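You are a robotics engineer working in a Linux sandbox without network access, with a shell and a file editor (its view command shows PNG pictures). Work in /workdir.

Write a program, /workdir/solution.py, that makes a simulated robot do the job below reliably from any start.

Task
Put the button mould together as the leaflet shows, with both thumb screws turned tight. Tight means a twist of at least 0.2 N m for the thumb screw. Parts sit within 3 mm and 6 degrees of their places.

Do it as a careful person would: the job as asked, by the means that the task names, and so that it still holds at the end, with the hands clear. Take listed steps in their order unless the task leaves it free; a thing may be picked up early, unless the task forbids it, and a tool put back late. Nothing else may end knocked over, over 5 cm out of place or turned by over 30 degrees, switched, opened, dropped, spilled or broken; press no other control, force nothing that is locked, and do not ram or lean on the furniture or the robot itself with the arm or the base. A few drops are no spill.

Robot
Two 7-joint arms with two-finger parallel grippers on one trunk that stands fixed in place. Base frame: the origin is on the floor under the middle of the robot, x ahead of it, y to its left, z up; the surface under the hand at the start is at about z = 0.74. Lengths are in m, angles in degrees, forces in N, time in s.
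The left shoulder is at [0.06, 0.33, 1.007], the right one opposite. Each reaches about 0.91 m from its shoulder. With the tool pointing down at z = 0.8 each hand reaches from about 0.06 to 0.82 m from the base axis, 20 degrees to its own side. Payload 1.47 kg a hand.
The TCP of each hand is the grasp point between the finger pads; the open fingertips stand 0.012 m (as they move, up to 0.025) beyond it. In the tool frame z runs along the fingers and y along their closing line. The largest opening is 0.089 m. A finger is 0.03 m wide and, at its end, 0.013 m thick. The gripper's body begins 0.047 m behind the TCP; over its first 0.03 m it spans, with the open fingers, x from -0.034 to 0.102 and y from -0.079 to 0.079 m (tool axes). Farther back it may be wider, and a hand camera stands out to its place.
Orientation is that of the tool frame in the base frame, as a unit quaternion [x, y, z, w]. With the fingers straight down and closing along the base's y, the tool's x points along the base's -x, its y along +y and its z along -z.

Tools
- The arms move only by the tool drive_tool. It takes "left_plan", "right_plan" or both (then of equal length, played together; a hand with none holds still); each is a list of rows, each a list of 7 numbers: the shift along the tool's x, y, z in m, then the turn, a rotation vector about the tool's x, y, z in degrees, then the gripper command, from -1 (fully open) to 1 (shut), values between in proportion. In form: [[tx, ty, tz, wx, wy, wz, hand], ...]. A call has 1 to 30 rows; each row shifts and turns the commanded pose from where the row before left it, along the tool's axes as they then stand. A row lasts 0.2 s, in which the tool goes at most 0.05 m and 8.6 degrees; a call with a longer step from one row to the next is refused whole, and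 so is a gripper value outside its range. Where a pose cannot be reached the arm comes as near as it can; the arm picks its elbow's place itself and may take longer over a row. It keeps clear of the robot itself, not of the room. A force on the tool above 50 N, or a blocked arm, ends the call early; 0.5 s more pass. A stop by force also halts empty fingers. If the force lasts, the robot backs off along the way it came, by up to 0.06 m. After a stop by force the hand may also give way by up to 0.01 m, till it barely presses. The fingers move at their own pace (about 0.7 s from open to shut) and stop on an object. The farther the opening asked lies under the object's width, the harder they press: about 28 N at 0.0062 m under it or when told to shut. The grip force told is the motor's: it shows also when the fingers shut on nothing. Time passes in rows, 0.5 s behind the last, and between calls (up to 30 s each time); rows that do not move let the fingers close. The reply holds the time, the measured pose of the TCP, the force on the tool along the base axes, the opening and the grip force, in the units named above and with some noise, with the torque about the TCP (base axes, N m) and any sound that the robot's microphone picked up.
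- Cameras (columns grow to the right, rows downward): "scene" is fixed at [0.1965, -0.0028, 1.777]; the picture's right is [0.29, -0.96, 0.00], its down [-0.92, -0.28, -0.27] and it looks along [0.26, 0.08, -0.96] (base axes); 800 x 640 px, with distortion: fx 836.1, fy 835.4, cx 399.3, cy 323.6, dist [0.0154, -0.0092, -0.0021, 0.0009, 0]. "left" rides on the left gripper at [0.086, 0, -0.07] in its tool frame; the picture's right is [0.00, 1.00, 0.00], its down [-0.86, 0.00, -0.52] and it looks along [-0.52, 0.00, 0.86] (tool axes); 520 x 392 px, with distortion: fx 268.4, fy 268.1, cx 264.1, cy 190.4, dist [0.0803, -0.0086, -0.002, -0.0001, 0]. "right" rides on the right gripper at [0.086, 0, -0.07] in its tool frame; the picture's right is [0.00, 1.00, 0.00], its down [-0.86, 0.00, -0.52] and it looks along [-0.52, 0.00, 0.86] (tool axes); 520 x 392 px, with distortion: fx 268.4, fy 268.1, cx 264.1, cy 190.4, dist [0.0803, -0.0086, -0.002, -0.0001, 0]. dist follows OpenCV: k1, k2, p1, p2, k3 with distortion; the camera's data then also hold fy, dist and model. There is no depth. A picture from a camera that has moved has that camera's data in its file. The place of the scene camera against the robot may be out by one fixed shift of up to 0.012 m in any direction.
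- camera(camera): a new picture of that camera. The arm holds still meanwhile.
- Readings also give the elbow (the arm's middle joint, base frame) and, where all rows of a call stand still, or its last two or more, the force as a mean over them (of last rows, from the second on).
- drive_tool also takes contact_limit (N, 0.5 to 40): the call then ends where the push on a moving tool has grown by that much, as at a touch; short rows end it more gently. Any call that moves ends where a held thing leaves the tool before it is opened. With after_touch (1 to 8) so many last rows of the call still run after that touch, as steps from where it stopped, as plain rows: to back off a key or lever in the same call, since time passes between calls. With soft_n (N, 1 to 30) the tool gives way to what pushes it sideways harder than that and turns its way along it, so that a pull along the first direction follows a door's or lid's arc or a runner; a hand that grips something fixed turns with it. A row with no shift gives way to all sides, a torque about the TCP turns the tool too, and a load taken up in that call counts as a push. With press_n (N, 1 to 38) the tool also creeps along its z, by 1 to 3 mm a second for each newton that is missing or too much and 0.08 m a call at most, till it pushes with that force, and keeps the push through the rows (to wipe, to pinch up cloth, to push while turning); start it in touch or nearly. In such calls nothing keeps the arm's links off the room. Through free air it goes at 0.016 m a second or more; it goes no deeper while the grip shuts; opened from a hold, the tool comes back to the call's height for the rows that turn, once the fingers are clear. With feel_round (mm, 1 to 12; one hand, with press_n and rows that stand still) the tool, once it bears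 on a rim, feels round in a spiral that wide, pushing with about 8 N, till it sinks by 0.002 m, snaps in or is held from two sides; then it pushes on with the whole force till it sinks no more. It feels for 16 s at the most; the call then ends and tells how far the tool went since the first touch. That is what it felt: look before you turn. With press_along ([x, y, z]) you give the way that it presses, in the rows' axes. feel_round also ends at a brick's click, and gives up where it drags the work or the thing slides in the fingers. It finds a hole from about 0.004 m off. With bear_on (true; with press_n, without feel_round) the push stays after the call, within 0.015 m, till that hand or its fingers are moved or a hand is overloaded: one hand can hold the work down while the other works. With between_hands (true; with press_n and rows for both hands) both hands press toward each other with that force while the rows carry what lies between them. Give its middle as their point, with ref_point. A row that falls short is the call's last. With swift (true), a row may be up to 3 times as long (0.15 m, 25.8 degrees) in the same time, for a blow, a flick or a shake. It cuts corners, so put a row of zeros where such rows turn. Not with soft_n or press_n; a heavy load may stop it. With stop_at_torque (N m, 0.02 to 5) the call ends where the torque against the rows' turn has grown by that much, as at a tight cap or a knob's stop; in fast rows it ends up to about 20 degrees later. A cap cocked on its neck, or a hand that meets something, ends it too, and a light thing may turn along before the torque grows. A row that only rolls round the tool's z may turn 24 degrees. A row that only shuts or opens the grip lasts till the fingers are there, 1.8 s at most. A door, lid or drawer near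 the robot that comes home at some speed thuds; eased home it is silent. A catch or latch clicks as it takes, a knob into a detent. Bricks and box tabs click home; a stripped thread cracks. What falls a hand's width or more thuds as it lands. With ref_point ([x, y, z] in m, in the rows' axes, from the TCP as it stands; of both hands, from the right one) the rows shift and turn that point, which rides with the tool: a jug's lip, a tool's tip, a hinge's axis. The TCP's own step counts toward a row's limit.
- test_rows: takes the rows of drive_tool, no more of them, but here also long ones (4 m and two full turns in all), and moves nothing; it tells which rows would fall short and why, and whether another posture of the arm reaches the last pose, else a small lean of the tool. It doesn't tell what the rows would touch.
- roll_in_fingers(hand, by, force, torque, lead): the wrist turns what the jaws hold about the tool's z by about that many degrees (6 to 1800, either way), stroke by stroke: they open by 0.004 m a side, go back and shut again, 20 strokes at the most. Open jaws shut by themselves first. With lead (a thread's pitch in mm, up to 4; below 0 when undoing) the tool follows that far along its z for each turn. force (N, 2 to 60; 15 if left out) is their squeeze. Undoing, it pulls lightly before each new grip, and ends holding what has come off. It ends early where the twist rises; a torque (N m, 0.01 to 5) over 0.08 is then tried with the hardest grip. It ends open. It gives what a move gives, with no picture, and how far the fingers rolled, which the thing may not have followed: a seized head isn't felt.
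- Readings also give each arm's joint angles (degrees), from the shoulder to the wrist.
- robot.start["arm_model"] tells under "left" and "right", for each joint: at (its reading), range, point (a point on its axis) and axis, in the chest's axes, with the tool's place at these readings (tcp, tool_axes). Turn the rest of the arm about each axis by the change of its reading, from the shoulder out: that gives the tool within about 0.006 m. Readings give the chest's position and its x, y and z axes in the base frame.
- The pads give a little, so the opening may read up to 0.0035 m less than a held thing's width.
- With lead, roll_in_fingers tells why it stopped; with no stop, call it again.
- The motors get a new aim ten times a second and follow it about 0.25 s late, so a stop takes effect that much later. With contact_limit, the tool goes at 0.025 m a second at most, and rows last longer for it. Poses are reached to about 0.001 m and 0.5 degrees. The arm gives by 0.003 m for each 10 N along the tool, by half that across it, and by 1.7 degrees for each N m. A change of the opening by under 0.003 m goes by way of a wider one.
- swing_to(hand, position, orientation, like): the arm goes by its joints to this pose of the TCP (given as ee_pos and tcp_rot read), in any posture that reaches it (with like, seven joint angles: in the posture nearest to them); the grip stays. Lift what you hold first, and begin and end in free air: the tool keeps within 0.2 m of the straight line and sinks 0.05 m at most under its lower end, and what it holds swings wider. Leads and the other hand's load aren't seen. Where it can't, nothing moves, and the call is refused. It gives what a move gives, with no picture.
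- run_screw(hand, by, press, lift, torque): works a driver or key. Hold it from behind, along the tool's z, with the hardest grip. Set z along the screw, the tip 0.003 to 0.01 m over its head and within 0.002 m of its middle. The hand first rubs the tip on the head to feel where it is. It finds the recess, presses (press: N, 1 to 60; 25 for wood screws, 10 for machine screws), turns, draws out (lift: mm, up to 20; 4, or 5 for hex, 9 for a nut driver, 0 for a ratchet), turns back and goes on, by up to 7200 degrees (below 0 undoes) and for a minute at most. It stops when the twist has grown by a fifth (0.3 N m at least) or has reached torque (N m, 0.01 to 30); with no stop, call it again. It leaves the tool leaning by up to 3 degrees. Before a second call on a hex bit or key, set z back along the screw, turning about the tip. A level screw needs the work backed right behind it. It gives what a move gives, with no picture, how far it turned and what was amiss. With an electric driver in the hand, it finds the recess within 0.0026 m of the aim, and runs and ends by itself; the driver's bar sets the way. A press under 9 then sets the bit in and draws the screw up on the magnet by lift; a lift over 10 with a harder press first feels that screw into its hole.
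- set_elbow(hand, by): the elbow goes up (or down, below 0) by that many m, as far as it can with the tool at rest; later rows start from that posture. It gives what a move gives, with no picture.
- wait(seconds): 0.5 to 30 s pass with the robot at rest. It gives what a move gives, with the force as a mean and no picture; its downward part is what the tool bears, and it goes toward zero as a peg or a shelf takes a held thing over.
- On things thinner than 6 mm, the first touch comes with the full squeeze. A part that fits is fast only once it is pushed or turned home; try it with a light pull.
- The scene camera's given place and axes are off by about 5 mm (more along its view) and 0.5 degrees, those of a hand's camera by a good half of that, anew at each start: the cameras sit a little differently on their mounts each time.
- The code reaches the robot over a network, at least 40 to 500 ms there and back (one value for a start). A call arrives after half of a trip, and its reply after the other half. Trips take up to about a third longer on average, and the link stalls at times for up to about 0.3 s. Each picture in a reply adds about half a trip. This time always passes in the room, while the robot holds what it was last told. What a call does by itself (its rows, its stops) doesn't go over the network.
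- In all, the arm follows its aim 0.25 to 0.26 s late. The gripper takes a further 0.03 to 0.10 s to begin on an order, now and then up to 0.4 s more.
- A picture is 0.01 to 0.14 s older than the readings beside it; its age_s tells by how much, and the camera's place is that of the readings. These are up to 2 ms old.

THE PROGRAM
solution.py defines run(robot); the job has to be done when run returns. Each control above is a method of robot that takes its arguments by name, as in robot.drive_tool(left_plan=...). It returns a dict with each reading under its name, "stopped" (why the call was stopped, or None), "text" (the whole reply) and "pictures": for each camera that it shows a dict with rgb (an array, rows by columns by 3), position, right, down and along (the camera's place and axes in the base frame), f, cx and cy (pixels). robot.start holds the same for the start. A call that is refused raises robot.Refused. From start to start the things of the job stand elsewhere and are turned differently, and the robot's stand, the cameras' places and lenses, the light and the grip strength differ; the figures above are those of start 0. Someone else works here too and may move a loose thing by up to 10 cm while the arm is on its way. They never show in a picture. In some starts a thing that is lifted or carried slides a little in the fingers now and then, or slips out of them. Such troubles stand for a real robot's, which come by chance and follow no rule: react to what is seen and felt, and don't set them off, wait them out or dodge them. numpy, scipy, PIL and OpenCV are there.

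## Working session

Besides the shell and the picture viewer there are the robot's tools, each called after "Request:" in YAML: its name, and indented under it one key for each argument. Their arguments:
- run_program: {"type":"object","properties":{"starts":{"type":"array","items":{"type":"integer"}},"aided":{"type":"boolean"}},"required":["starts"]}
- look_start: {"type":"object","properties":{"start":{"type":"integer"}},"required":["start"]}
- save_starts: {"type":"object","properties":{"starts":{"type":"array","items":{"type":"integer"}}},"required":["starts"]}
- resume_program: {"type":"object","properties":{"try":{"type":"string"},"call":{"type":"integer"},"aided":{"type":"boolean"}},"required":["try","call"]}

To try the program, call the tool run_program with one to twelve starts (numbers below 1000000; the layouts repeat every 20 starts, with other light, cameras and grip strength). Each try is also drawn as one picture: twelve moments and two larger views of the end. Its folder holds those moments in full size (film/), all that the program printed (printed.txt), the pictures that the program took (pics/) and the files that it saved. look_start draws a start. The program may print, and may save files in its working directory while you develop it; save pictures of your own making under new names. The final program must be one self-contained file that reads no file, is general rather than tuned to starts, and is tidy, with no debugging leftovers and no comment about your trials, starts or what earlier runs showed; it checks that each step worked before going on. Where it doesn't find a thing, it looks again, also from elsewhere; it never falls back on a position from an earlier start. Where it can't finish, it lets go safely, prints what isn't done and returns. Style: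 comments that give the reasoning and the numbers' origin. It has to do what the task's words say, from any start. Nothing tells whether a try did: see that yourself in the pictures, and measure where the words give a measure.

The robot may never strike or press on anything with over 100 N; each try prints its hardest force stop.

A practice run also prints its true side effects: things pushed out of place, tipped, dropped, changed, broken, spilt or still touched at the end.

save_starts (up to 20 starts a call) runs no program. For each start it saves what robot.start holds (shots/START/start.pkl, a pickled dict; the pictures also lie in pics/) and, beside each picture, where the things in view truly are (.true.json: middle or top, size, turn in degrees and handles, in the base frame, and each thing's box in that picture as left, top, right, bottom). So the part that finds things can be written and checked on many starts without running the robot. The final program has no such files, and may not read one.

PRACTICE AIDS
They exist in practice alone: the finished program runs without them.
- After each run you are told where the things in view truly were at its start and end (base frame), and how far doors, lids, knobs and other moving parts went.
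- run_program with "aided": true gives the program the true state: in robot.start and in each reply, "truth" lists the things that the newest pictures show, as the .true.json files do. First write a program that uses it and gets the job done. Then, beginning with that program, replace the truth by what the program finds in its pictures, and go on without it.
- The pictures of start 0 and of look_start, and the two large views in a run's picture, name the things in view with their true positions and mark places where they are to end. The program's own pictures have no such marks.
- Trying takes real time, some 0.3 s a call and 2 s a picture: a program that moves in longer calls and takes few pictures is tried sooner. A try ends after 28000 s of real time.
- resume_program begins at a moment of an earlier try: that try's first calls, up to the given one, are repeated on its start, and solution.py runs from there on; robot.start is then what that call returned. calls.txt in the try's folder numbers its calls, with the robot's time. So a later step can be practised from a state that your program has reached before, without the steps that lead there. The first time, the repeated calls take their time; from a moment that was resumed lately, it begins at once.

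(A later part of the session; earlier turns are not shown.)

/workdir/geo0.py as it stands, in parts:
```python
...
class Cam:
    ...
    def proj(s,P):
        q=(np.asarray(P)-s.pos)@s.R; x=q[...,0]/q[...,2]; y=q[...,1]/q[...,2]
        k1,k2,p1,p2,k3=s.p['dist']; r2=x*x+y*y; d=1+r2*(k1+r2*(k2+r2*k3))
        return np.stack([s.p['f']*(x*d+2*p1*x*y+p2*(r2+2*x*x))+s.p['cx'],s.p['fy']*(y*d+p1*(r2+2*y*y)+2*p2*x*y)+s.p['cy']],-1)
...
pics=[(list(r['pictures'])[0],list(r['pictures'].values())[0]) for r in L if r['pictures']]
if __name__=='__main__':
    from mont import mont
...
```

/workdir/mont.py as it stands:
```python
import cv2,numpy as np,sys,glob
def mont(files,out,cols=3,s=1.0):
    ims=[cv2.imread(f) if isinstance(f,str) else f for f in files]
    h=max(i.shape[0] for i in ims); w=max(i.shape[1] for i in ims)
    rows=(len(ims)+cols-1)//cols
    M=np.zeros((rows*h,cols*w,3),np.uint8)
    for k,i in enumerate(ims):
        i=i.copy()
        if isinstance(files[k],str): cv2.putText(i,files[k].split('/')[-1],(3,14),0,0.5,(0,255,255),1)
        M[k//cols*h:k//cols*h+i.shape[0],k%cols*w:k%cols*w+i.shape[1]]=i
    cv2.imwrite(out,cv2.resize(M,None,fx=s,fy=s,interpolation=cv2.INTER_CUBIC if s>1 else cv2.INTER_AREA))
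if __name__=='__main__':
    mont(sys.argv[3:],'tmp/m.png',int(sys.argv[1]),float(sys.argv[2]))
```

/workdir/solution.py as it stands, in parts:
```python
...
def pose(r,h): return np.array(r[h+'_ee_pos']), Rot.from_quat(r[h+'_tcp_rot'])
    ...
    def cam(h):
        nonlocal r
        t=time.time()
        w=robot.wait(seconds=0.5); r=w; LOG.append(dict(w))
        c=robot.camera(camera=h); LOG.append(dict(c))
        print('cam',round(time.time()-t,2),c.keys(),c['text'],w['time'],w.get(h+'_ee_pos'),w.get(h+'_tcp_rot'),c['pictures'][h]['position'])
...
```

View /workdir/tmp/m.png

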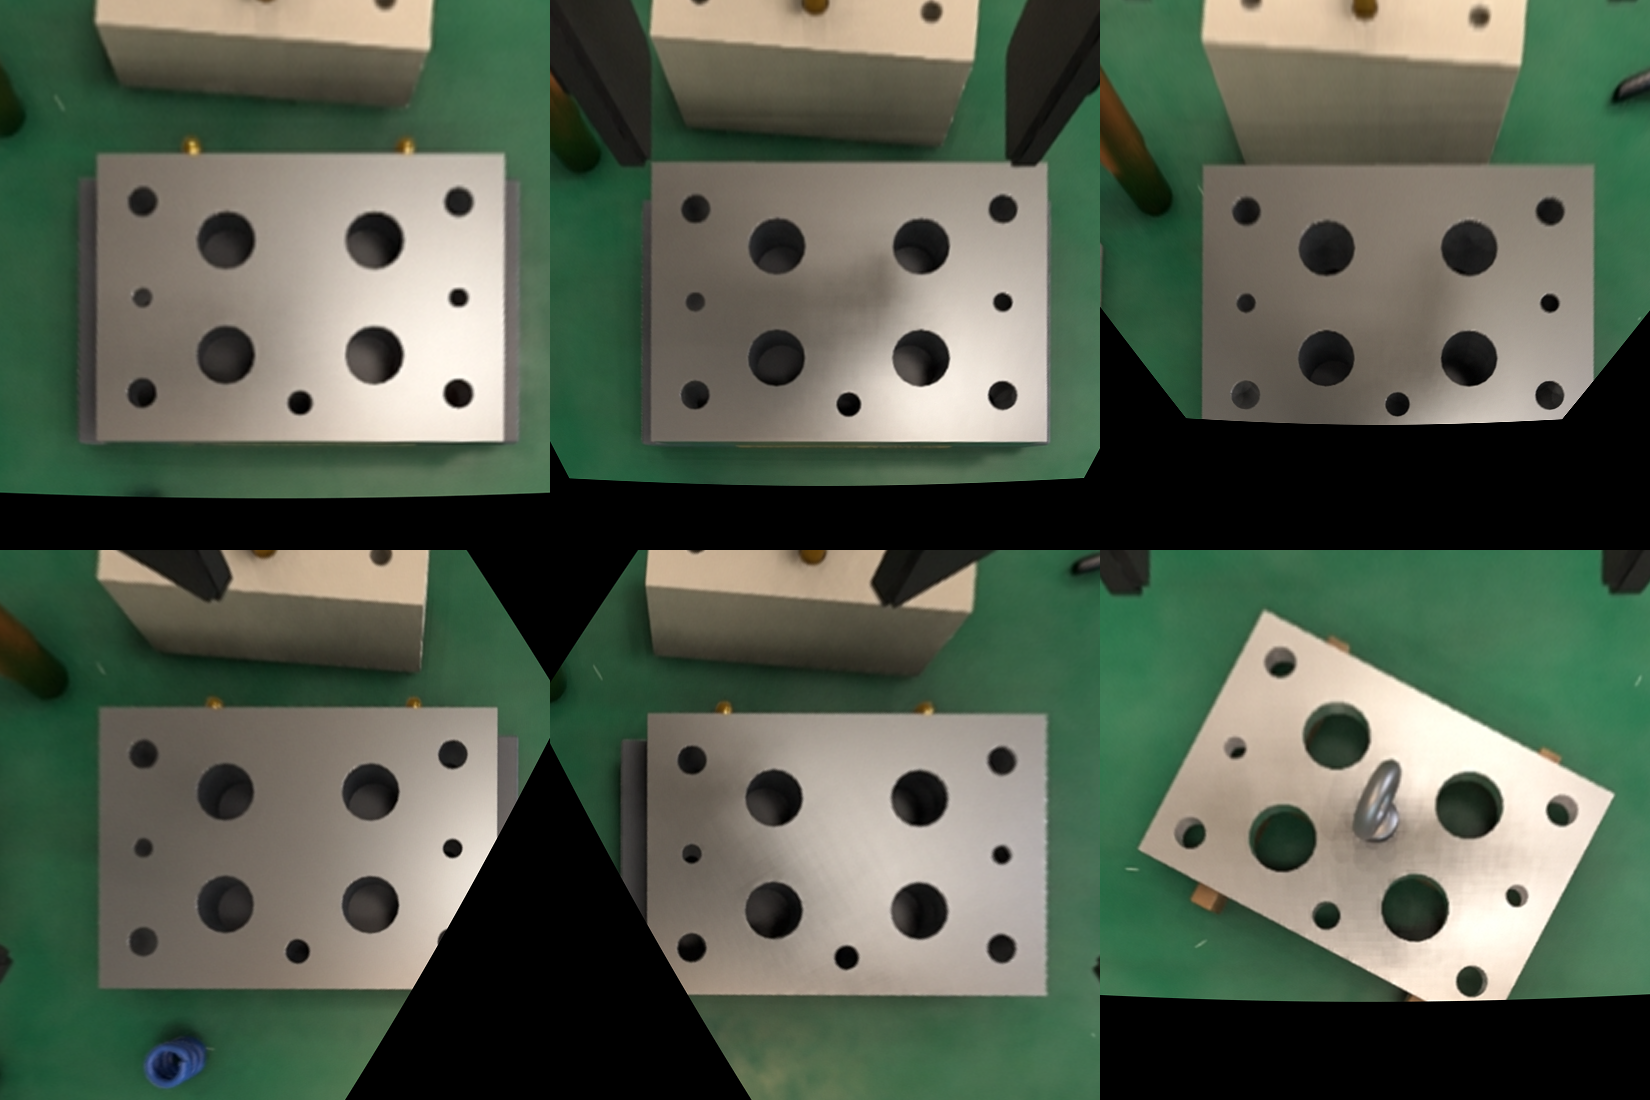

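```bash
cd /workdir; cat > geo1.py <<'E'
from geo0 import *
def edges(cam,P,N,reach,sign=1):
    """P,N: model points and outward normals (3D)"""
    uv=cam.proj(P); T=np.cross([0,0,1.],N); t=cam.proj(P+1e-4*T)-uv; n=np.stack([t[:,1],-t[:,0]],1); n/=np.linalg.norm(n,axis=1)[:,None]
    n*=np.sign(((cam.proj(P+1e-4*N)-uv)*n).sum(1))[:,None]
    s=np.arange(-reach,reach+.01,.25)
    q=uv[:,None]+s[None,:,None]*n[:,None]
    g=cam.rgb.astype(float).mean(2)
    v=map_coordinates(g,[q[...,1],q[...,0]],order=3,mode='nearest')
    from scipy.ndimage import gaussian_filter1d
    d=gaussian_filter1d(v,2,axis=1,order=1)*sign
    k=d[:,1:-1].argmax(1)+1; i=np.arange(len(k))
    a,b,c=d[i,k-1],d[i,k],d[i,k+1]
    off=s[k]+.25*np.clip(.5*(a-c)/(a-2*b+c-1e-9),-1,1)
    ok=(b>1)&(uv[:,0]>6)&(uv[:,0]<514)&(uv[:,1]>6)&(uv[:,1]<386)
    return uv+off[:,None]*n,n,ok
def model(g,pose):
    cu,cv,cr,pu,pv,pr,su,sr,nv,nr=g
    H=[(a*cu,b*cv,cr) for a in(-1,1) for b in(-1,1)]+[(a*pu,b*pv,pr) for a in(-1,1) for b in(-1,1)]+[(su,0,sr),(-su,0,sr),(0,nv,nr)]
    a=np.linspace(0,2*np.pi,32,endpoint=False); P=[];N=[]
    for u,v,r in H:
        n=np.stack([np.cos(a),np.sin(a),0*a],1); P.append(np.array([v,u,0])+r*n); N.append(n)
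    R=Rot.from_euler('z',pose[3])
    return R.apply(np.vstack(P))+pose[:3],R.apply(np.vstack(N))
if __name__=='__main__':
    x=np.array([.031,.024,.012,.066,.04,.006,.066,.004,-.044,.005, 0.4405,-0.0095,.775,0, 0,0,0,0,0,0])
    V=[p for _,p in pics[:5]]
    for reach in [10,6,4,3,2,2]:
        E=[edges(Cam(p,x[14:]),*model(x[:10],x[10:14]),reach) for p in V]
        def res(x):
            P,_=model(x[:10],x[10:14])
            return np.concatenate([(((Cam(p,x[14:]).proj(P)-e)*n).sum(1))[ok] for p,(e,n,ok) in zip(V,E)])
        s=least_squares(res,x,loss='cauchy',f_scale=reach/8,x_scale=1e-3); x=s.x
        print(reach,np.median(abs(s.fun)),np.round(x*1000,2))
    print('sd',np.round(np.sqrt(np.diag(np.linalg.inv(s.jac.T@s.jac)))*0.2*1000,3))
    for p,(e,n,ok) in zip(V,E):
        def r1(d):
            P,_=model(x[:10],x[10:14]+d); return (((Cam(p,x[14:]).proj(P)-e)*n).sum(1))[ok]
        s=least_squares(r1,np.zeros(4),loss='cauchy',f_scale=.25,x_scale=1e-3); print(np.round(s.x*1000,2),np.median(abs(s.fun)))
    corr=x[14:]; np.save('tmp/corr.npy',corr)
    p=pics[5][1]; cam=Cam(p,corr)
    y=np.concatenate([x[:10],[0.432,-0.311,.762,np.radians(-28)]]); y[[2,5,7,9]]+=[.002,.0005,.0005,.0005]
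    for reach in [8,6,4,3,2,2]:
        e,n,ok=edges(cam,*model(y[:10],y[10:]),reach)
        def r2(z):
            g=x[:10].copy(); g[[2,5,7,9]]=z[:4]; return ((cam.proj(model(g,z[4:])[0])-e)*n).sum(1)[ok]
        s=least_squares(r2,np.r_[y[[2,5,7,9]],y[10:]],loss='cauchy',f_scale=reach/8,x_scale=1e-3); y[[2,5,7,9]]=s.x[:4]; y[10:]=s.x[4:]
    print('plate',np.round(s.x*1000,2),np.median(abs(s.fun)))
E
python3 geo1.py
```

```text
10 0.41595982284954736 [ 3.0770e+01  2.3840e+01  1.1690e+01  6.5540e+01  3.9760e+01  5.4900e+00
  6.5590e+01  3.2200e+00 -4.3670e+01  4.4000e+00  4.4042e+02 -8.5900e+00
  7.7932e+02 -4.1600e+00  1.1600e+00 -3.9000e-01 -5.5000e+00  5.0000e-01
  1.7100e+00  3.3500e+00]
6 0.11971470285565428 [ 3.0920e+01  2.3940e+01  1.2060e+01  6.5870e+01  3.9910e+01  6.1100e+00
  6.5860e+01  4.0000e+00 -4.3890e+01  5.1400e+00  4.4052e+02 -8.5600e+00
  7.7965e+02  2.4900e+00  6.5000e-01 -4.6000e-01 -6.6800e+00 -1.5000e+00
  5.5500e+00 -2.1600e+00]
4 0.12106659449190285 [ 3.0930e+01  2.3950e+01  1.2060e+01  6.5880e+01  3.9920e+01  6.1100e+00
  6.5860e+01  4.0200e+00 -4.3900e+01  5.1400e+00  4.4052e+02 -8.5600e+00
  7.7966e+02  2.4700e+00  6.6000e-01 -4.3000e-01 -6.7300e+00 -1.4400e+00
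  5.4900e+00 -2.1500e+00]
3 0.11862430578793481 [ 3.0930e+01  2.3950e+01  1.2060e+01  6.5870e+01  3.9920e+01  6.1100e+00
  6.5860e+01  4.0100e+00 -4.3900e+01  5.1400e+00  4.4052e+02 -8.5600e+00
  7.7967e+02  2.4300e+00  6.7000e-01 -4.2000e-01 -6.7300e+00 -1.4200e+00
  5.4400e+00 -2.1600e+00]
2 0.11609499515878943 [ 3.0920e+01  2.3950e+01  1.2060e+01  6.5870e+01  3.9920e+01  6.1100e+00
  6.5850e+01  4.0100e+00 -4.3900e+01  5.1300e+00  4.4052e+02 -8.5600e+00
  7.7968e+02  2.4100e+00  6.9000e-01 -4.2000e-01 -6.7200e+00 -1.4000e+00
  5.3600e+00 -2.2200e+00]
2 0.1163713666811259 [ 3.0920e+01  2.3950e+01  1.2060e+01  6.5870e+01  3.9920e+01  6.1100e+00
  6.5850e+01  4.0100e+00 -4.3900e+01  5.1300e+00  4.4052e+02 -8.5600e+00
  7.7968e+02  2.4100e+00  6.9000e-01 -4.2000e-01 -6.7200e+00 -1.4000e+00
  5.3600e+00 -2.2200e+00]
sd [0.022 0.019 0.01  0.042 0.029 0.008 0.044 0.011 0.034 0.013 0.011 0.012
 0.065 0.372 0.033 0.061 0.072 0.224 0.198 0.322]
[-0.    0.03  0.05  0.06] 0.09828667882160631
[-0.06 -0.07  0.05 -0.32] 0.08428423150390792
[-0.06  0.06  0.05  1.25] 0.1429128368388266
[ 0.05  0.05 -0.13 -0.16] 0.08892986447463277
[ 0.01  0.01  0.06 -0.84] 0.10933092733575922
plate [  13.93    6.47    4.55    5.75  431.99 -309.68  761.79 -481.04] 0.07771802885587595
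```

```bash
cd /workdir; cat > geo2.py <<'E'
from geo0 import *
from mont import mont
ims=[]
for i in range(20):
    d=pickle.load(open(f'shots/{i}/start.pkl','rb'))
    c=Cam(d['pictures']['scene'])
    res=0.003
    X,Y=np.meshgrid(np.arange(1.1,0.1,-res),np.arange(0.7,-0.6,-res),indexing='ij')
    uv=c.proj(np.stack([X,Y,np.full_like(X,.74)],-1)).astype(np.float32)
    im=cv2.remap(c.rgb,uv[...,0],uv[...,1],cv2.INTER_LINEAR)[...,::-1].copy()
    for y in [0.6,0.5,0.4,0,-0.4]: cv2.line(im,(int((0.7-y)/res),0),(int((0.7-y)/res),400),(0,255,255),1)
    for x in [0.2,0.5,0.8]: cv2.line(im,(0,int((1.1-x)/res)),(500,int((1.1-x)/res)),(0,255,255),1)
    cv2.putText(im,str(i),(200,20),0,.7,(0,0,255),2)
    ims.append(im)
mont(ims,'tmp/m.png',4)
E
python3 geo2.py
```

```text
(no output)
```

View /workdir/tmp/m.png

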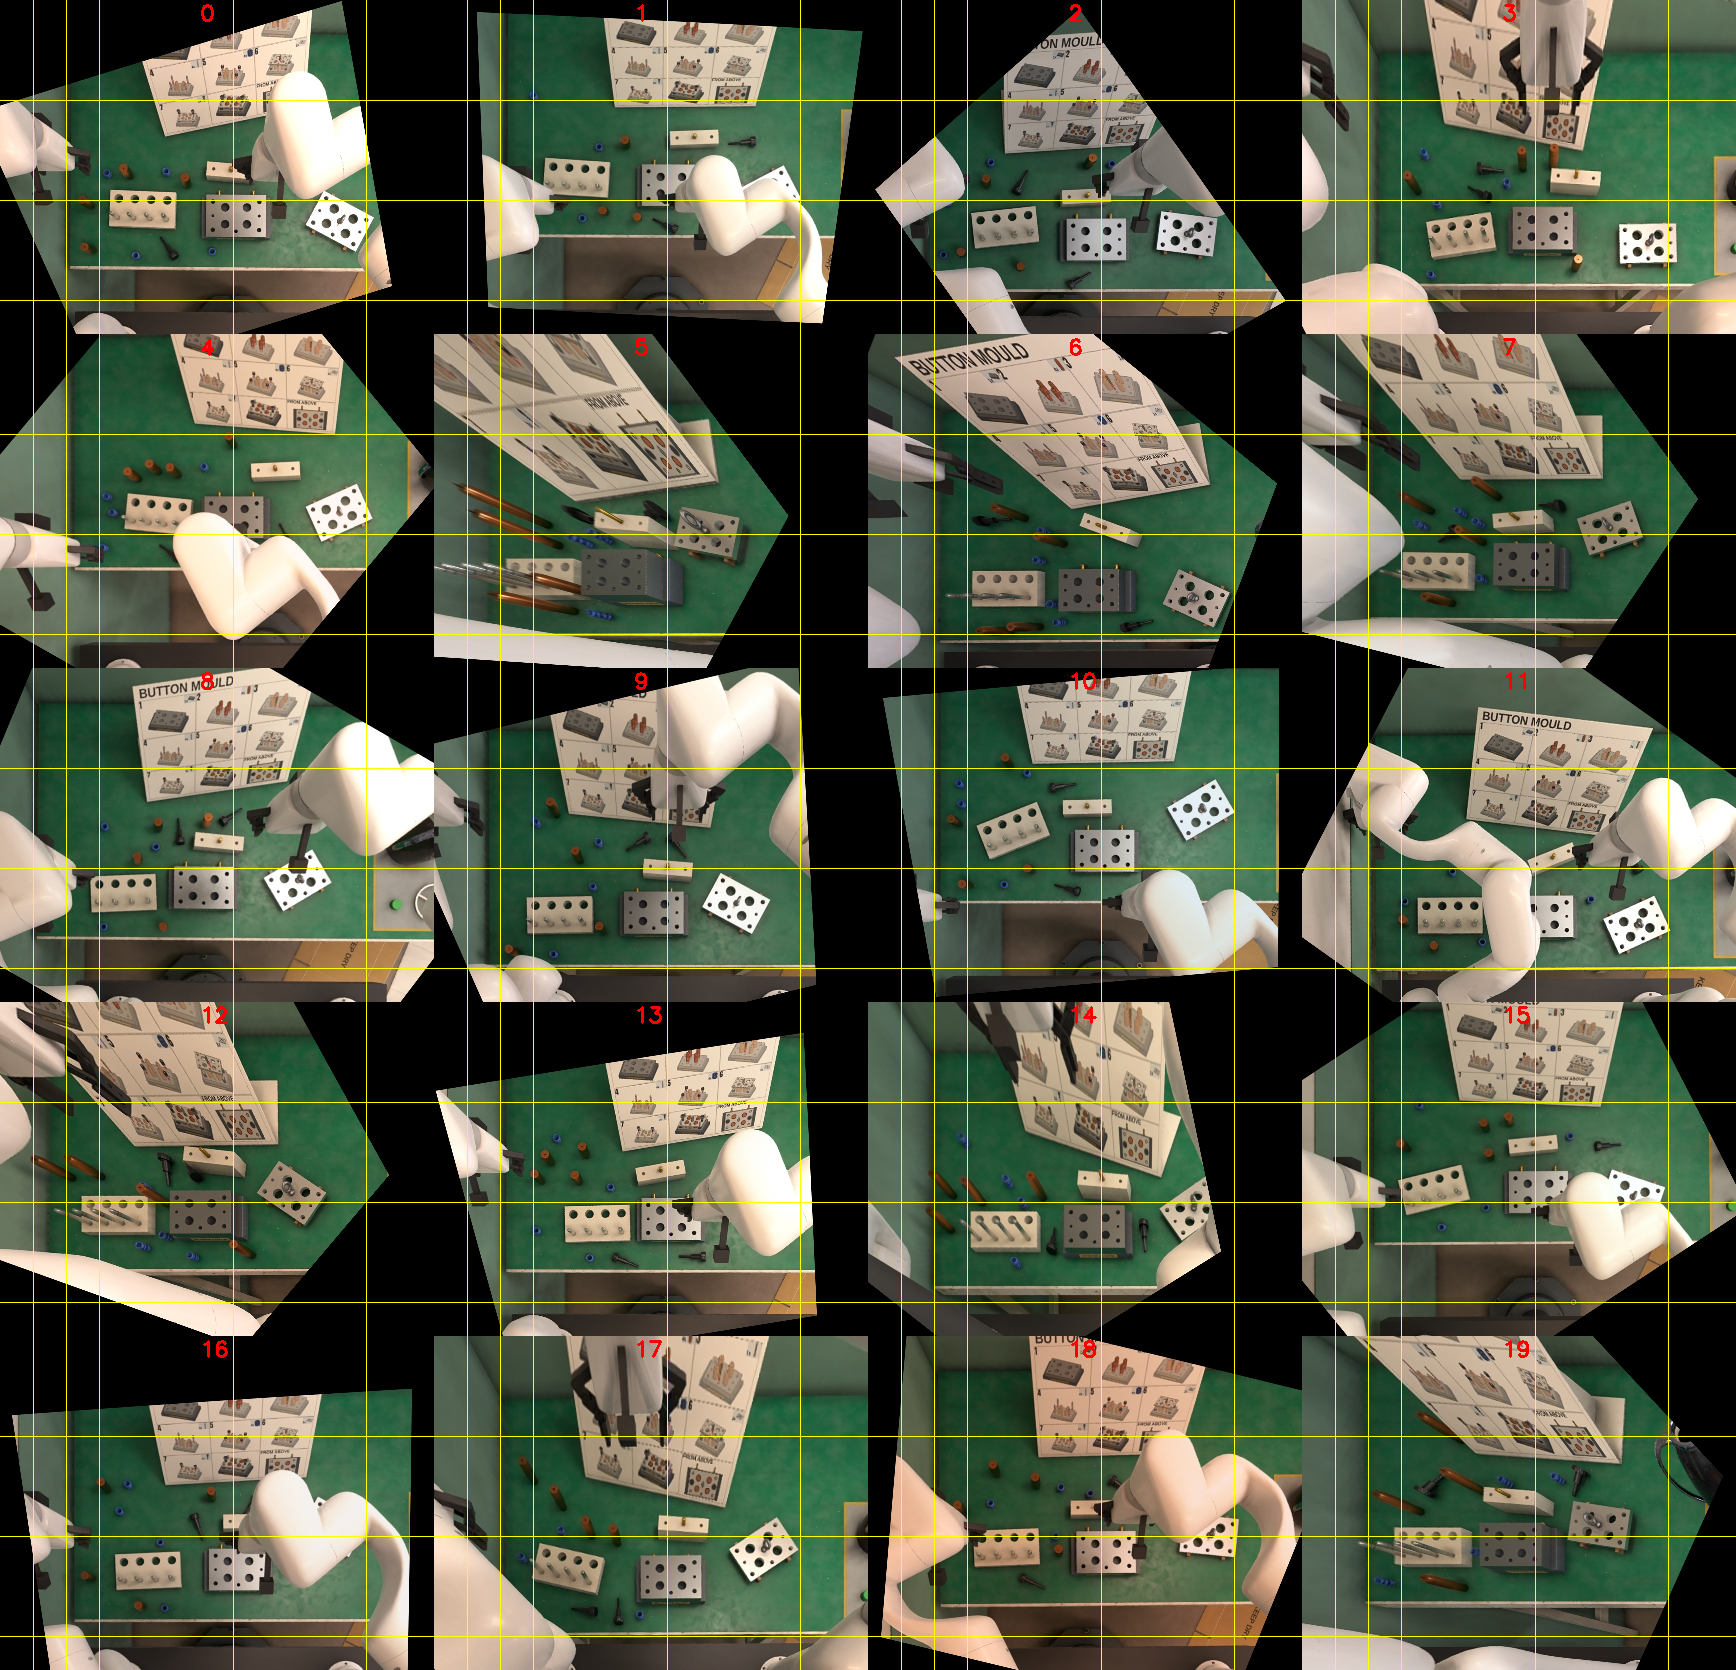

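```bash
cd /workdir; cat > solution.py <<'E'
import numpy as np, pickle, time
from scipy.spatial.transform import Rotation as Rot
np.set_printoptions(suppress=True,precision=2,linewidth=200)
LOG=[]
def pose(r,h): return np.array(r[h+'_ee_pos']), Rot.from_quat(r[h+'_tcp_rot'])
def down(yaw=0,pitch=0): return Rot.from_euler('z',yaw,degrees=True)*Rot.from_quat([0,1,0,0])*Rot.from_euler('y',pitch,degrees=True)
def rows(p0,R0,p1,R1,g,step=0.04,turn=8):
    rv=(R0.inv()*R1).as_rotvec()
    n=int(max(1,np.ceil(np.linalg.norm(p1-p0)/step),np.ceil(np.degrees(np.linalg.norm(rv))/turn)))
    out=[]
    for i in range(n):
        R=R0*Rot.from_rotvec(rv*i/n)
        out.append([*R.inv().apply((p1-p0)/n).tolist(),*np.degrees(rv/n).tolist(),g])
    return out
def run(robot):
    r=robot.start
    cmd={h:pose(r,h) for h in('left','right')}
    def show(h,tag,t):
        p,R=cmd[h]
        print(tag,'real',round(time.time()-t,1),'t',r['time'],'cmd',p*1000,'err',(pose(r,h)[0]-p)*1000,(pose(r,h)[1]*R.inv()).as_rotvec(degrees=True),r[h+'_joint angles'],r[h+'_elbow'],r[h+'_force'],r[h+'_opening'],r['stopped'])
    def go(h,p,R,g=-1,step=0.04,hold=0,**k):
        nonlocal r
        t=time.time(); p=np.array(p,float)
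        r=robot.drive_tool(**{h+'_plan':rows(*cmd[h],p,R,g,step)+[[0,0,0,0,0,0,g]]*hold},**k); cmd[h]=(p,R)
        show(h,'go',t); LOG.append(dict(r))
    def wait(h):
        nonlocal r
        t=time.time(); r=robot.wait(seconds=1); show(h,'wait',t)
    def cam(h):
        c=robot.camera(camera=h); LOG.append(dict(c))
    h='right'; R=down(-30)
    go(h,[0.44,-0.1,0.9],R); wait(h)
    for i in range(3): go(h,[0.44,-0.1,0.9],R)
    for i in range(1,5): go(h,[0.44+i*.0003,-0.1,0.9],R)
    for i in range(3,-1,-1): go(h,[0.44+i*.0003,-0.1,0.9],R)
    go(h,[0.44,-0.1,0.88],R); go(h,[0.44,-0.1,0.86],R,step=.005); go(h,[0.44,-0.08,0.86],R,hold=3)
    go(h,[0.4405,-0.0086,0.83],R,1)
    go(h,[0.4405,-0.0086,0.79],R,1,contact_limit=3); print(r['text']); wait(h)
    go(h,[0.4405,-0.0086,0.79],R,1)
    go(h,[0.4405,-0.0086,0.85],R,1)
    cmd[h]=pose(r,h)
    go(h,[0.44,-0.0086,0.9],down(-120),-1)
    go(h,[0.55,-0.2,0.9],down(-200),-1)
    go(h,[0.3,-0.2,0.9],down(-200),-1)
    go(h,[0.3,-0.3,0.9],down(-100),-1)
    go(h,[0.65,-0.3,0.9],down(-100),-1)
    t=time.time(); r=robot.set_elbow(hand=h,by=0.1); show(h,'elbow',t); print(r['text'].split('\n')[-3:])
    h='left'
    go(h,[0.45,0.25,0.95],down(-120),-1)
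    go(h,[0.45,0.0,0.9],down(-180),-1)
    go(h,[0.3,0.2,0.9],down(-260),-1)
    go(h,[0.345,0.39,0.88],down(-270),-1)
    go(h,[0.25,0.3,0.85],down(-270),-1)
    t=time.time(); r=robot.set_elbow(hand=h,by=0.1); show(h,'elbow',t)
    go(h,[0.7,0.33,0.88],down(-200),-1)
    go(h,[0.565,0.304,0.88],down(-200),-1)
    go(h,[0.565,0.304,0.88],down(-90),-1)
    pickle.dump(LOG,open('log.pkl','wb'))
E
```

```text
(no output)
```

Request:
run_program:
  starts: [0]

```text
start 0: the program ran to its end; ended at 64 s after 36 calls; force stops 0; side effects: none; picture: runs/004_start0/film.png
truly, at the start (base frame, m): guide pillar middle [0.437, 0.333, 0.778], turned 88.0 degrees; copper core middle [0.345, 0.411, 0.773], turned 32.0 degrees; die spring middle [0.567, 0.367, 0.751], turned -17.0 degrees; guide pillar middle [0.436, 0.286, 0.778], turned 88.0 degrees; copper core middle [0.476, 0.418, 0.773], turned 136.0 degrees; die spring middle [0.341, 0.059, 0.751], turned -76.0 degrees; guide pillar middle [0.434, 0.239, 0.778], turned 88.0 degrees; copper core middle [0.565, 0.304, 0.773], turned 81.0 degrees; die spring middle [0.573, 0.195, 0.751], turned -153.0 degrees; guide pillar middle [0.433, 0.192, 0.778], turned 88.0 degrees; copper core middle [0.54, 0.133, 0.773], turned 44.0 degrees; die spring middle [0.328, 0.281, 0.751], turned 146.0 degrees; brass locating pin middle [0.569, 0.005, 0.771], turned 85.0 degrees; stripper plate middle [0.432, -0.311, 0.777], turned -118.0 degrees; thumb screw middle [0.353, 0.189, 0.75], turned -53.0 degrees; thumb screw middle [0.605, -0.181, 0.75], turned 10.0 degrees
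truly, at the end (base frame, m): guide pillar middle [0.437, 0.333, 0.778], turned 88.0 degrees; copper core middle [0.345, 0.411, 0.773], turned 32.0 degrees; die spring middle [0.567, 0.367, 0.751], turned -17.0 degrees; guide pillar middle [0.436, 0.286, 0.778], turned 88.0 degrees; copper core middle [0.476, 0.418, 0.773], turned 136.0 degrees; die spring middle [0.341, 0.059, 0.751], turned -76.0 degrees; guide pillar middle [0.434, 0.239, 0.778], turned 88.0 degrees; copper core middle [0.565, 0.304, 0.773], turned 81.0 degrees; die spring middle [0.573, 0.195, 0.751], turned -153.0 degrees; guide pillar middle [0.433, 0.192, 0.778], turned 88.0 degrees; copper core middle [0.54, 0.133, 0.773], turned 44.0 degrees; die spring middle [0.328, 0.281, 0.751], turned 146.0 degrees; brass locating pin middle [0.569, 0.005, 0.771], turned 85.0 degrees; stripper plate middle [0.432, -0.311, 0.777], turned -118.0 degrees; thumb screw middle [0.353, 0.189, 0.75], turned -53.0 degrees; thumb screw middle [0.605, -0.181, 0.75], turned 10.0 degrees
0.  900.] err [ 3.2  0.8 -2.8] [ 0.07 -0.25  0.3 ] [32.1, -35.3, -3.8, 160.2, -2.8, 54.8, 50.2] [-0.0444, -0.4001, 1.2755] [0.0, 0.9, 0.0] 0.0888 None
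go real 2.9 t 36.6 cmd [ 300. -300.  900.] err [ 3.3 -0.6 -0.4] [ 0.06 -0.25  0.51] [41.8, -51.9, -34.1, 163.2, -28.9, 66.0, -48.8] [-0.0729, -0.487, 1.2229] [0.4, -1.3, -0.1] 0.0888 None
go real 3.3 t 39.3 cmd [ 650. -300.  900.] err [ 4.7  2.5 -0.7] [-0.09 -0.07  0.34] [40.3, 36.9, -48.6, 90.1, 29.4, 66.4, -95.0] [0.2396, -0.2285, 1.2175] [0.7, 0.8, -0.2] 0.0888 None
elbow real 1.2 t 40.6 cmd [ 650. -300.  900.] err [ 4.2  2.4 -0.5] [-0.18 -0.15  0.34] [26.9, 30.5, -29.8, 91.1, 16.4, 62.6, -87.3] [0.2392, -0.2673, 1.2382] [-0.6, -0.3, 0.0] 0.0888 None
['right hand out of reach, approached as far as the arm can: row 1', 'chest position: [-0.0001, 0.0001, 1.0071]', 'chest axes: [[1.0, 0.0, 0.0], [0.0, 1.0, 0.0], [0.0, 0.0, 1.0]]']
go real 3.2 t 44.3 cmd [450. 250. 950.] err [ 0.3 -0.5  0.2] [-0.04 -0.16 -0.16] [-25.2, -15.4, 34.6, 132.9, 10.0, 60.1, 63.3] [0.0418, 0.2893, 1.2999] [-0.6, 0.4, -0.4] 0.0889 None
go real 3.2 t 47.4 cmd [450.   0. 900.] err [ 1.7 -1.6  2.5] [ 0.    0.   -0.11] [-6.3, 18.3, 50.6, 112.5, -16.8, 56.9, 52.2] [0.185, 0.3047, 1.2744] [0.3, -0.6, 0.1] 0.0889 None
go real 2.3 t 50.3 cmd [300. 200. 900.] err [1.4 1.3 2.2] [-0.06 -0.25 -0.18] [0.0, -40.6, 27.7, 159.3, 20.5, 59.2, -69.3] [-0.0953, 0.305, 1.2628] [-0.2, 0.7, 0.0] 0.0889 None
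go real 2.4 t 52.1 cmd [345. 390. 880.] err [-2.2  2.8  0.2] [-0.32 -0.   -0.  ] [-16.2, -29.5, 3.6, 159.5, 2.7, 50.1, -104.8] [-0.036, 0.2996, 1.2873] [-0.3, 0.4, 0.0] 0.0889 None
go real 1.4 t 53.8 cmd [250. 300. 850.] err [1.  0.1 1.9] [ 0.16 -0.32 -0.  ] [-1.5, -57.6, 14.2, 178.0, 13.7, 59.3, -90.9] [-0.1621, 0.3114, 1.2091] [0.4, 0.2, -0.3] 0.0889 None
elbow real 1.1 t 55.0 cmd [250. 300. 850.] err [1.  0.3 1.7] [-0.16 -0.   -0.  ] [8.8, -56.4, -0.1, 178.1, 0.1, 58.2, -81.4] [-0.1516, 0.3617, 1.212] [-0.4, -0.2, 0.2] 0.0889 None
go real 2.9 t 58.3 cmd [700. 330. 880.] err [ 0.1  1.9 -0.4] [-0.21  0.15 -0.15] [1.5, 38.2, -2.4, 77.5, 1.7, 64.5, -21.3] [0.2812, 0.3262, 1.2066] [-0.9, 0.1, 0.2] 0.0889 None
go real 2.4 t 60.0 cmd [565. 304. 880.] err [1.6 2.2 0.9] [-0.13 -0.09 -0.28] [4.3, 12.6, -1.7, 116.1, 0.6, 51.2, -18.0] [0.1729, 0.3248, 1.2823] [0.0, 0.0, 0.1] 0.0889 None
go real 2.7 t 63.5 cmd [565. 304. 880.] err [ 1.5 -0.9  1.2] [-0.08 -0.24 -0.  ] [14.6, 12.7, -12.2, 116.4, 3.6, 51.0, 90.4] [0.174, 0.3098, 1.2847] [0.1, -0.9, -0.1] 0.0889 None
```

```bash
cd /workdir; cat $(ls -d runs/* | tail -1)/printed.txt
```

```text
go real 1.6 t 1.5 cmd [ 440. -100.  900.] err [-0.1 -0.5 -2.9] [-0.19  0.17 -0.13] [25.2, 0.4, 6.0, 128.6, -0.1, 51.3, -118.7] [0.1047, -0.3024, 1.3005] [0.5, -0.1, 0.2] 0.0887 None
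wait real 1.4 t 3.2 cmd [ 440. -100.  900.] err [-0.3 -0.7 -3.4] [-0.16  0.28  0.09] [25.2, 0.3, 6.0, 128.8, -0.1, 51.2, -118.8] [0.1058, -0.3032, 1.3018] [0.2, 0.0, 0.4] 0.0887 None
go real 1.1 t 4.1 cmd [ 440. -100.  900.] err [-0.3 -0.7 -3.4] [-0.16  0.28  0.09] [25.2, 0.3, 6.0, 128.8, -0.1, 51.2, -118.8] [0.1058, -0.3032, 1.3018] [-0.8, -0.1, -0.8] 0.0887 None
go real 0.8 t 5.0 cmd [ 440. -100.  900.] err [-0.3 -0.7 -3.4] [-0.16  0.28  0.09] [25.2, 0.3, 6.0, 128.8, -0.1, 51.2, -118.8] [0.1058, -0.3032, 1.3018] [0.0, -0.2, -0.1] 0.0887 None
go real 1.9 t 6.0 cmd [ 440. -100.  900.] err [-0.3 -0.7 -3.4] [-0.16  0.28  0.09] [25.2, 0.3, 6.0, 128.8, -0.1, 51.2, -118.8] [0.1058, -0.3032, 1.3018] [0.6, 0.4, -0.3] 0.0887 None
go real 0.9 t 6.9 cmd [ 440.3 -100.   900. ] err [ 0.5 -0.3 -2.2] [-0.16  0.28  0.09] [25.2, 0.4, 6.0, 128.5, -0.2, 51.4, -118.9] [0.1088, -0.3009, 1.3003] [0.5, 0.8, 0.7] 0.0887 None
go real 1.0 t 7.8 cmd [ 440.6 -100.   900. ] err [ 0.5 -1.4 -1.4] [-0.16  0.28  0.09] [25.1, 0.3, 5.9, 128.5, -0.1, 51.5, -119.0] [0.1071, -0.3008, 1.3023] [-0.3, -0.3, -0.2] 0.0887 None
go real 0.9 t 8.7 cmd [ 440.9 -100.   900. ] err [ 0.1 -1.3 -1.4] [-0.16  0.28  0.09] [25.1, 0.3, 5.9, 128.5, -0.1, 51.5, -119.0] [0.1071, -0.3008, 1.3023] [0.3, -0.7, -0.9] 0.0887 None
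go real 0.9 t 9.6 cmd [ 441.2 -100.   900. ] err [-0.2 -1.3 -1.4] [-0.16  0.28  0.09] [25.1, 0.3, 5.9, 128.5, -0.1, 51.5, -119.0] [0.1071, -0.3008, 1.3023] [-0.4, -0.2, -0.8] 0.0887 None
go real 0.8 t 10.6 cmd [ 440.9 -100.   900. ] err [-0.3 -0.3 -1.5] [-0.16  0.28  0.09] [25.2, 0.3, 6.0, 128.4, -0.1, 51.5, -118.9] [0.1071, -0.3008, 1.3023] [0.1, -0.5, 0.6] 0.0887 None
go real 1.9 t 11.5 cmd [ 440.6 -100.   900. ] err [ 0.  -0.5 -1.6] [-0.16  0.28  0.09] [25.2, 0.3, 6.0, 128.5, -0.1, 51.5, -118.9] [0.1071, -0.3008, 1.3023] [0.0, -0.1, 0.0] 0.0887 None
go real 1.0 t 12.4 cmd [ 440.3 -100.   900. ] err [-1.   0.3 -1.6] [-0.16  0.28  0.09] [25.2, 0.2, 6.1, 128.6, -0.1, 51.5, -118.7] [0.1071, -0.3008, 1.3023] [-0.7, -0.6, 0.0] 0.0887 None
go real 0.9 t 13.3 cmd [ 440. -100.  900.] err [-0.4 -1.1 -1.5] [-0.16  0.28  0.09] [25.1, 0.1, 6.0, 128.7, -0.1, 51.5, -118.9] [0.1065, -0.3058, 1.301] [0.5, 0.5, -0.3] 0.0887 None
go real 0.9 t 14.2 cmd [ 440. -100.  880.] err [1. 1. 0.] [-0.22  0.06 -0.02] [25.2, 2.2, 6.1, 129.7, -0.4, 48.3, -118.5] [0.1124, -0.2975, 1.2968] [-0.7, 1.3, 0.7] 0.0887 None
go real 1.7 t 15.9 cmd [ 440. -100.  860.] err [-0.2  0.  -0.4] [-0.22  0.06 -0.02] [25.1, 3.9, 6.2, 131.4, -0.7, 44.8, -118.3] [0.124, -0.2951, 1.2948] [0.7, 0.1, 0.1] 0.0887 None
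go real 2.3 t 17.4 cmd [440. -80. 860.] err [-0.2  0.1 -0.3] [-0.11  0.03 -0.02] [26.3, 5.8, 7.2, 129.0, -1.1, 45.3, -115.8] [0.1307, -0.2901, 1.2923] [0.1, -0.2, -0.9] 0.0887 None
go real 1.7 t 19.1 cmd [440.5  -8.6 830. ] err [-4.4  0.6  0. ] [ 0.03  0.11 -0.16] [30.9, 15.9, 9.9, 121.4, -4.0, 43.2, -106.4] [0.1672, -0.2567, 1.2761] [-0.3, -0.6, -0.5] 0.0 None
go real 2.3 t 21.2 cmd [440.5  -8.6 790. ] err [-4.   0.3 14.3] [-0.22  0.06 -0.16] [30.9, 18.9, 9.8, 122.2, -5.0, 39.5, -105.7] [0.1793, -0.2459, 1.2668] [-0.4, -0.6, 0.5] 0.0 stopped in row 1 (right hand): the force on the tool changed by as much as was asked; the commanded pose now lies on the row's line, as far along as the tool got
time: 21.2
left_ee_pos: [0.4876, 0.369, 1.0045]
left_tcp_rot: [0.0, 1.0, 0.0, 0.0]
left_force: [0.7, -0.2, -1.0]
left_ft_torque: [0.01, 0.02, 0.03]
left_opening: 0.0889
left_gripper_force: 0.1
left_joint angles: [-51.7, -12.5, 42.9, 120.3, 9.1, 69.2, 167.2]
left_elbow: [0.071, 0.2886, 1.302]
right_ee_pos: [0.4365, -0.0083, 0.8043]
right_tcp_rot: [0.26, 0.965, -0.002, 0.0]
right_force: [-0.4, -0.6, 0.5]
right_ft_torque: [0.0, -0.02, 0.01]
right_opening: 0.0
right_gripper_force: 22.4
right_joint angles: [30.9, 18.9, 9.8, 122.2, -5.0, 39.5, -105.7]
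right_elbow: [0.1793, -0.2459, 1.2668]
right joints allow a turn about the tool's z of: [320.0, -100.0]
chest position: [-0.0001, 0.0001, 1.0071]
chest axes: [[1.0, 0.0, 0.0], [0.0, 1.0, 0.0], [0.0, 0.0, 1.0]]
stopped in row 1 (right hand): the force on the tool changed by as much as was asked; the commanded pose now lies on the row's line, as far along as the tool got
wait real 2.6 t 23.0 cmd [440.5  -8.6 790. ] err [-4.   0.1 15.5] [ 0.03  0.11 -0.16] [30.9, 18.8, 9.8, 122.1, -4.9, 39.6, -105.8] [0.1776, -0.2489, 1.2682] [-0.6, -0.2, 0.7] 0.0 None
go real 0.8 t 23.9 cmd [440.5  -8.6 790. ] err [-4.1  0.1 15.5] [ 0.03  0.11 -0.16] [30.9, 18.8, 9.8, 122.1, -4.9, 39.6, -105.8] [0.1776, -0.2489, 1.2682] [-0.3, 0.4, 0.5] 0.0 None
go real 1.1 t 25.0 cmd [440.5  -8.6 850. ] err [-3.8  0.1 15.1] [-0.11  0.03 -0.27] [29.9, 12.3, 11.0, 119.7, -3.1, 48.3, -107.0] [0.1537, -0.2665, 1.2818] [-0.2, 0.7, 0.1] 0.0 None
go real 2.6 t 28.2 cmd [440.   -8.6 900. ] err [ 3.2  0.1 -2. ] [ 0.31 -0.08  0.16] [36.0, 9.9, 4.1, 116.8, -0.6, 53.1, -19.7] [0.1379, -0.2644, 1.2853] [-0.2, -0.4, -0.1] 0.0888 None
go real 3.8 t 31.1 cmd [ 550. -200.  900.] err [ 3.7  0.5 -0.8] [ 0.32 -0.17  0.3 ] [25.2, 11.8, -11.1, 114.2, 3.1, 54.0, 32.2] [0.1628, -0.2922, 1.2852] [-1.1, -0.7, -0.4] 0.0888 None
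go real 2.2 t 33.2 cmd [ 300. -200.  900.] err [ 3.2  0.8 -2.8] [ 0.07 -0.25  0.3 ] [32.1, -35.3, -3.8, 160.2, -2.8, 54.8, 50.2] [-0.0444, -0.4001, 1.2755] [0.0, 0.9, 0.0] 0.0888 None
go real 2.9 t 36.6 cmd [ 300. -300.  900.] err [ 3.3 -0.6 -0.4] [ 0.06 -0.25  0.51] [41.8, -51.9, -34.1, 163.2, -28.9, 66.0, -48.8] [-0.0729, -0.487, 1.2229] [0.4, -1.3, -0.1] 0.0888 None
go real 3.3 t 39.3 cmd [ 650. -300.  900.] err [ 4.7  2.5 -0.7] [-0.09 -0.07  0.34] [40.3, 36.9, -48.6, 90.1, 29.4, 66.4, -95.0] [0.2396, -0.2285, 1.2175] [0.7, 0.8, -0.2] 0.0888 None
elbow real 1.2 t 40.6 cmd [ 650. -300.  900.] err [ 4.2  2.4 -0.5] [-0.18 -0.15  0.34] [26.9, 30.5, -29.8, 91.1, 16.4, 62.6, -87.3] [0.2392, -0.2673, 1.2382] [-0.6, -0.3, 0.0] 0.0888 None
['right hand out of reach, approached as far as the arm can: row 1', 'chest position: [-0.0001, 0.0001, 1.0071]', 'chest axes: [[1.0, 0.0, 0.0], [0.0, 1.0, 0.0], [0.0, 0.0, 1.0]]']
go real 3.2 t 44.3 cmd [450. 250. 950.] err [ 0.3 -0.5  0.2] [-0.04 -0.16 -0.16] [-25.2, -15.4, 34.6, 132.9, 10.0, 60.1, 63.3] [0.0418, 0.2893, 1.2999] [-0.6, 0.4, -0.4] 0.0889 None
go real 3.2 t 47.4 cmd [450.   0. 900.] err [ 1.7 -1.6  2.5] [ 0.    0.   -0.11] [-6.3, 18.3, 50.6, 112.5, -16.8, 56.9, 52.2] [0.185, 0.3047, 1.2744] [0.3, -0.6, 0.1] 0.0889 None
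go real 2.3 t 50.3 cmd [300. 200. 900.] err [1.4 1.3 2.2] [-0.06 -0.25 -0.18] [0.0, -40.6, 27.7, 159.3, 20.5, 59.2, -69.3] [-0.0953, 0.305, 1.2628] [-0.2, 0.7, 0.0] 0.0889 None
go real 2.4 t 52.1 cmd [345. 390. 880.] err [-2.2  2.8  0.2] [-0.32 -0.   -0.  ] [-16.2, -29.5, 3.6, 159.5, 2.7, 50.1, -104.8] [-0.036, 0.2996, 1.2873] [-0.3, 0.4, 0.0] 0.0889 None
go real 1.4 t 53.8 cmd [250. 300. 850.] err [1.  0.1 1.9] [ 0.16 -0.32 -0.  ] [-1.5, -57.6, 14.2, 178.0, 13.7, 59.3, -90.9] [-0.1621, 0.3114, 1.2091] [0.4, 0.2, -0.3] 0.0889 None
elbow real 1.1 t 55.0 cmd [250. 300. 850.] err [1.  0.3 1.7] [-0.16 -0.   -0.  ] [8.8, -56.4, -0.1, 178.1, 0.1, 58.2, -81.4] [-0.1516, 0.3617, 1.212] [-0.4, -0.2, 0.2] 0.0889 None
go real 2.9 t 58.3 cmd [700. 330. 880.] err [ 0.1  1.9 -0.4] [-0.21  0.15 -0.15] [1.5, 38.2, -2.4, 77.5, 1.7, 64.5, -21.3] [0.2812, 0.3262, 1.2066] [-0.9, 0.1, 0.2] 0.0889 None
go real 2.4 t 60.0 cmd [565. 304. 880.] err [1.6 2.2 0.9] [-0.13 -0.09 -0.28] [4.3, 12.6, -1.7, 116.1, 0.6, 51.2, -18.0] [0.1729, 0.3248, 1.2823] [0.0, 0.0, 0.1] 0.0889 None
go real 2.7 t 63.5 cmd [565. 304. 880.] err [ 1.5 -0.9  1.2] [-0.08 -0.24 -0.  ] [14.6, 12.7, -12.2, 116.4, 3.6, 51.0, 90.4] [0.174, 0.3098, 1.2847] [0.1, -0.9, -0.1] 0.0889 None
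```

```bash
cd /workdir; cat > solution.py <<'E'
import numpy as np, pickle, time
from scipy.spatial.transform import Rotation as Rot
np.set_printoptions(suppress=True,precision=2,linewidth=200)
LOG=[]
def pose(r,h): return np.array(r[h+'_ee_pos']), Rot.from_quat(r[h+'_tcp_rot'])
def down(yaw=0,pitch=0): return Rot.from_euler('z',yaw,degrees=True)*Rot.from_quat([0,1,0,0])*Rot.from_euler('y',pitch,degrees=True)
def rows(p0,R0,p1,R1,g,step=0.04,turn=8):
    rv=(R0.inv()*R1).as_rotvec()
    n=int(max(1,np.ceil(np.linalg.norm(p1-p0)/step),np.ceil(np.degrees(np.linalg.norm(rv))/turn)))
    out=[]
    for i in range(n):
        R=R0*Rot.from_rotvec(rv*i/n)
        out.append([*R.inv().apply((p1-p0)/n).tolist(),*np.degrees(rv/n).tolist(),g])
    return out
def run(robot):
    r=robot.start
    cmd={h:pose(r,h) for h in('left','right')}; G={'left':-1,'right':-1}
    def show(h,tag,p):
        R=cmd[h][1]
        print(tag,'t',r['time'],'aim',p*1000,'err',(pose(r,h)[0]-p)*1000,'vs cmd',(pose(r,h)[0]-cmd[h][0])*1000,(pose(r,h)[1]*R.inv()).as_rotvec(degrees=True),r[h+'_force'],r[h+'_opening'],r[h+'_gripper_force'],r['stopped'] or '')
    def go(h,p,R=None,g=None,step=0.04,hold=0,aim=None,tag='go',**k):
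        nonlocal r
        p=np.array(p,float); R=cmd[h][1] if R is None else R
        if g is not None: G[h]=g
        r=robot.drive_tool(**{h+'_plan':rows(*cmd[h],p,R,G[h],step)+[[0,0,0,0,0,0,G[h]]]*hold},**k); cmd[h]=(p,R)
        show(h,tag,p if aim is None else aim); LOG.append(dict(r))
    def servo(h,p,n=4,gain=1):
        p=np.array(p)
        for i in range(n):
            e=p-pose(r,h)[0]
            if np.linalg.norm(e)<.0004: break
            go(h,cmd[h][0]+e*gain,aim=p,tag='   servo')
    def grip(h,g): go(h,cmd[h][0],g=g,tag='grip')
    def cam(h):
        c=robot.camera(camera=h); LOG.append(dict(c))
    W=np.array([0.50,0.13,0.93])
    go('right',[0.50,0.03,0.93],down(-10))
    go('right',[0.50,0.0,0.95],down(30)); 
    go('right',[0.475,0.02,0.965],down(30,-30))
    go('left',[0.45,0.3,0.95],down(-90))
    go('left',[0.565,0.304,0.88],down(-180),g=0)
    for p,g in [([0.565,0.304,0.803],0),([0.433,0.192,0.818],.3),([0.573,0.195,0.772],.1)]:
        p=np.array(p); up=np.r_[p[:2],0.91]
        go('left',up,down(-180 if p[2]!=.818 else -270),g=g); go('left',p+[0,0,.04],step=.02); servo('left',p+[0,0,.04]); cam('left')
        go('left',cmd['left'][0]-[0,0,.04],step=.005,aim=p); servo('left',p)
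        c0=cmd['left']
        grip('left',1); cam('left')
        go('left',up,step=.02); go('left',[0.555,0.08,0.975 if p[2]>.8 else .96],down(-150),hold=2); cam('left'); cam('right')
        go('left',up,c0[1]); go('left',p+[0,0,.02],step=.02); servo('left',p+[0,0,.02])
        go('left',cmd['left'][0]-[0,0,.02],step=.005,aim=p,contact_limit=8)
        cmd['left']=(np.r_[cmd['left'][0][:2],pose(r,'left')[0][2]],cmd['left'][1])
        grip('left',g); go('left',up)
    pickle.dump(LOG,open('log.pkl','wb'))
E
```

```text
(no output)
```

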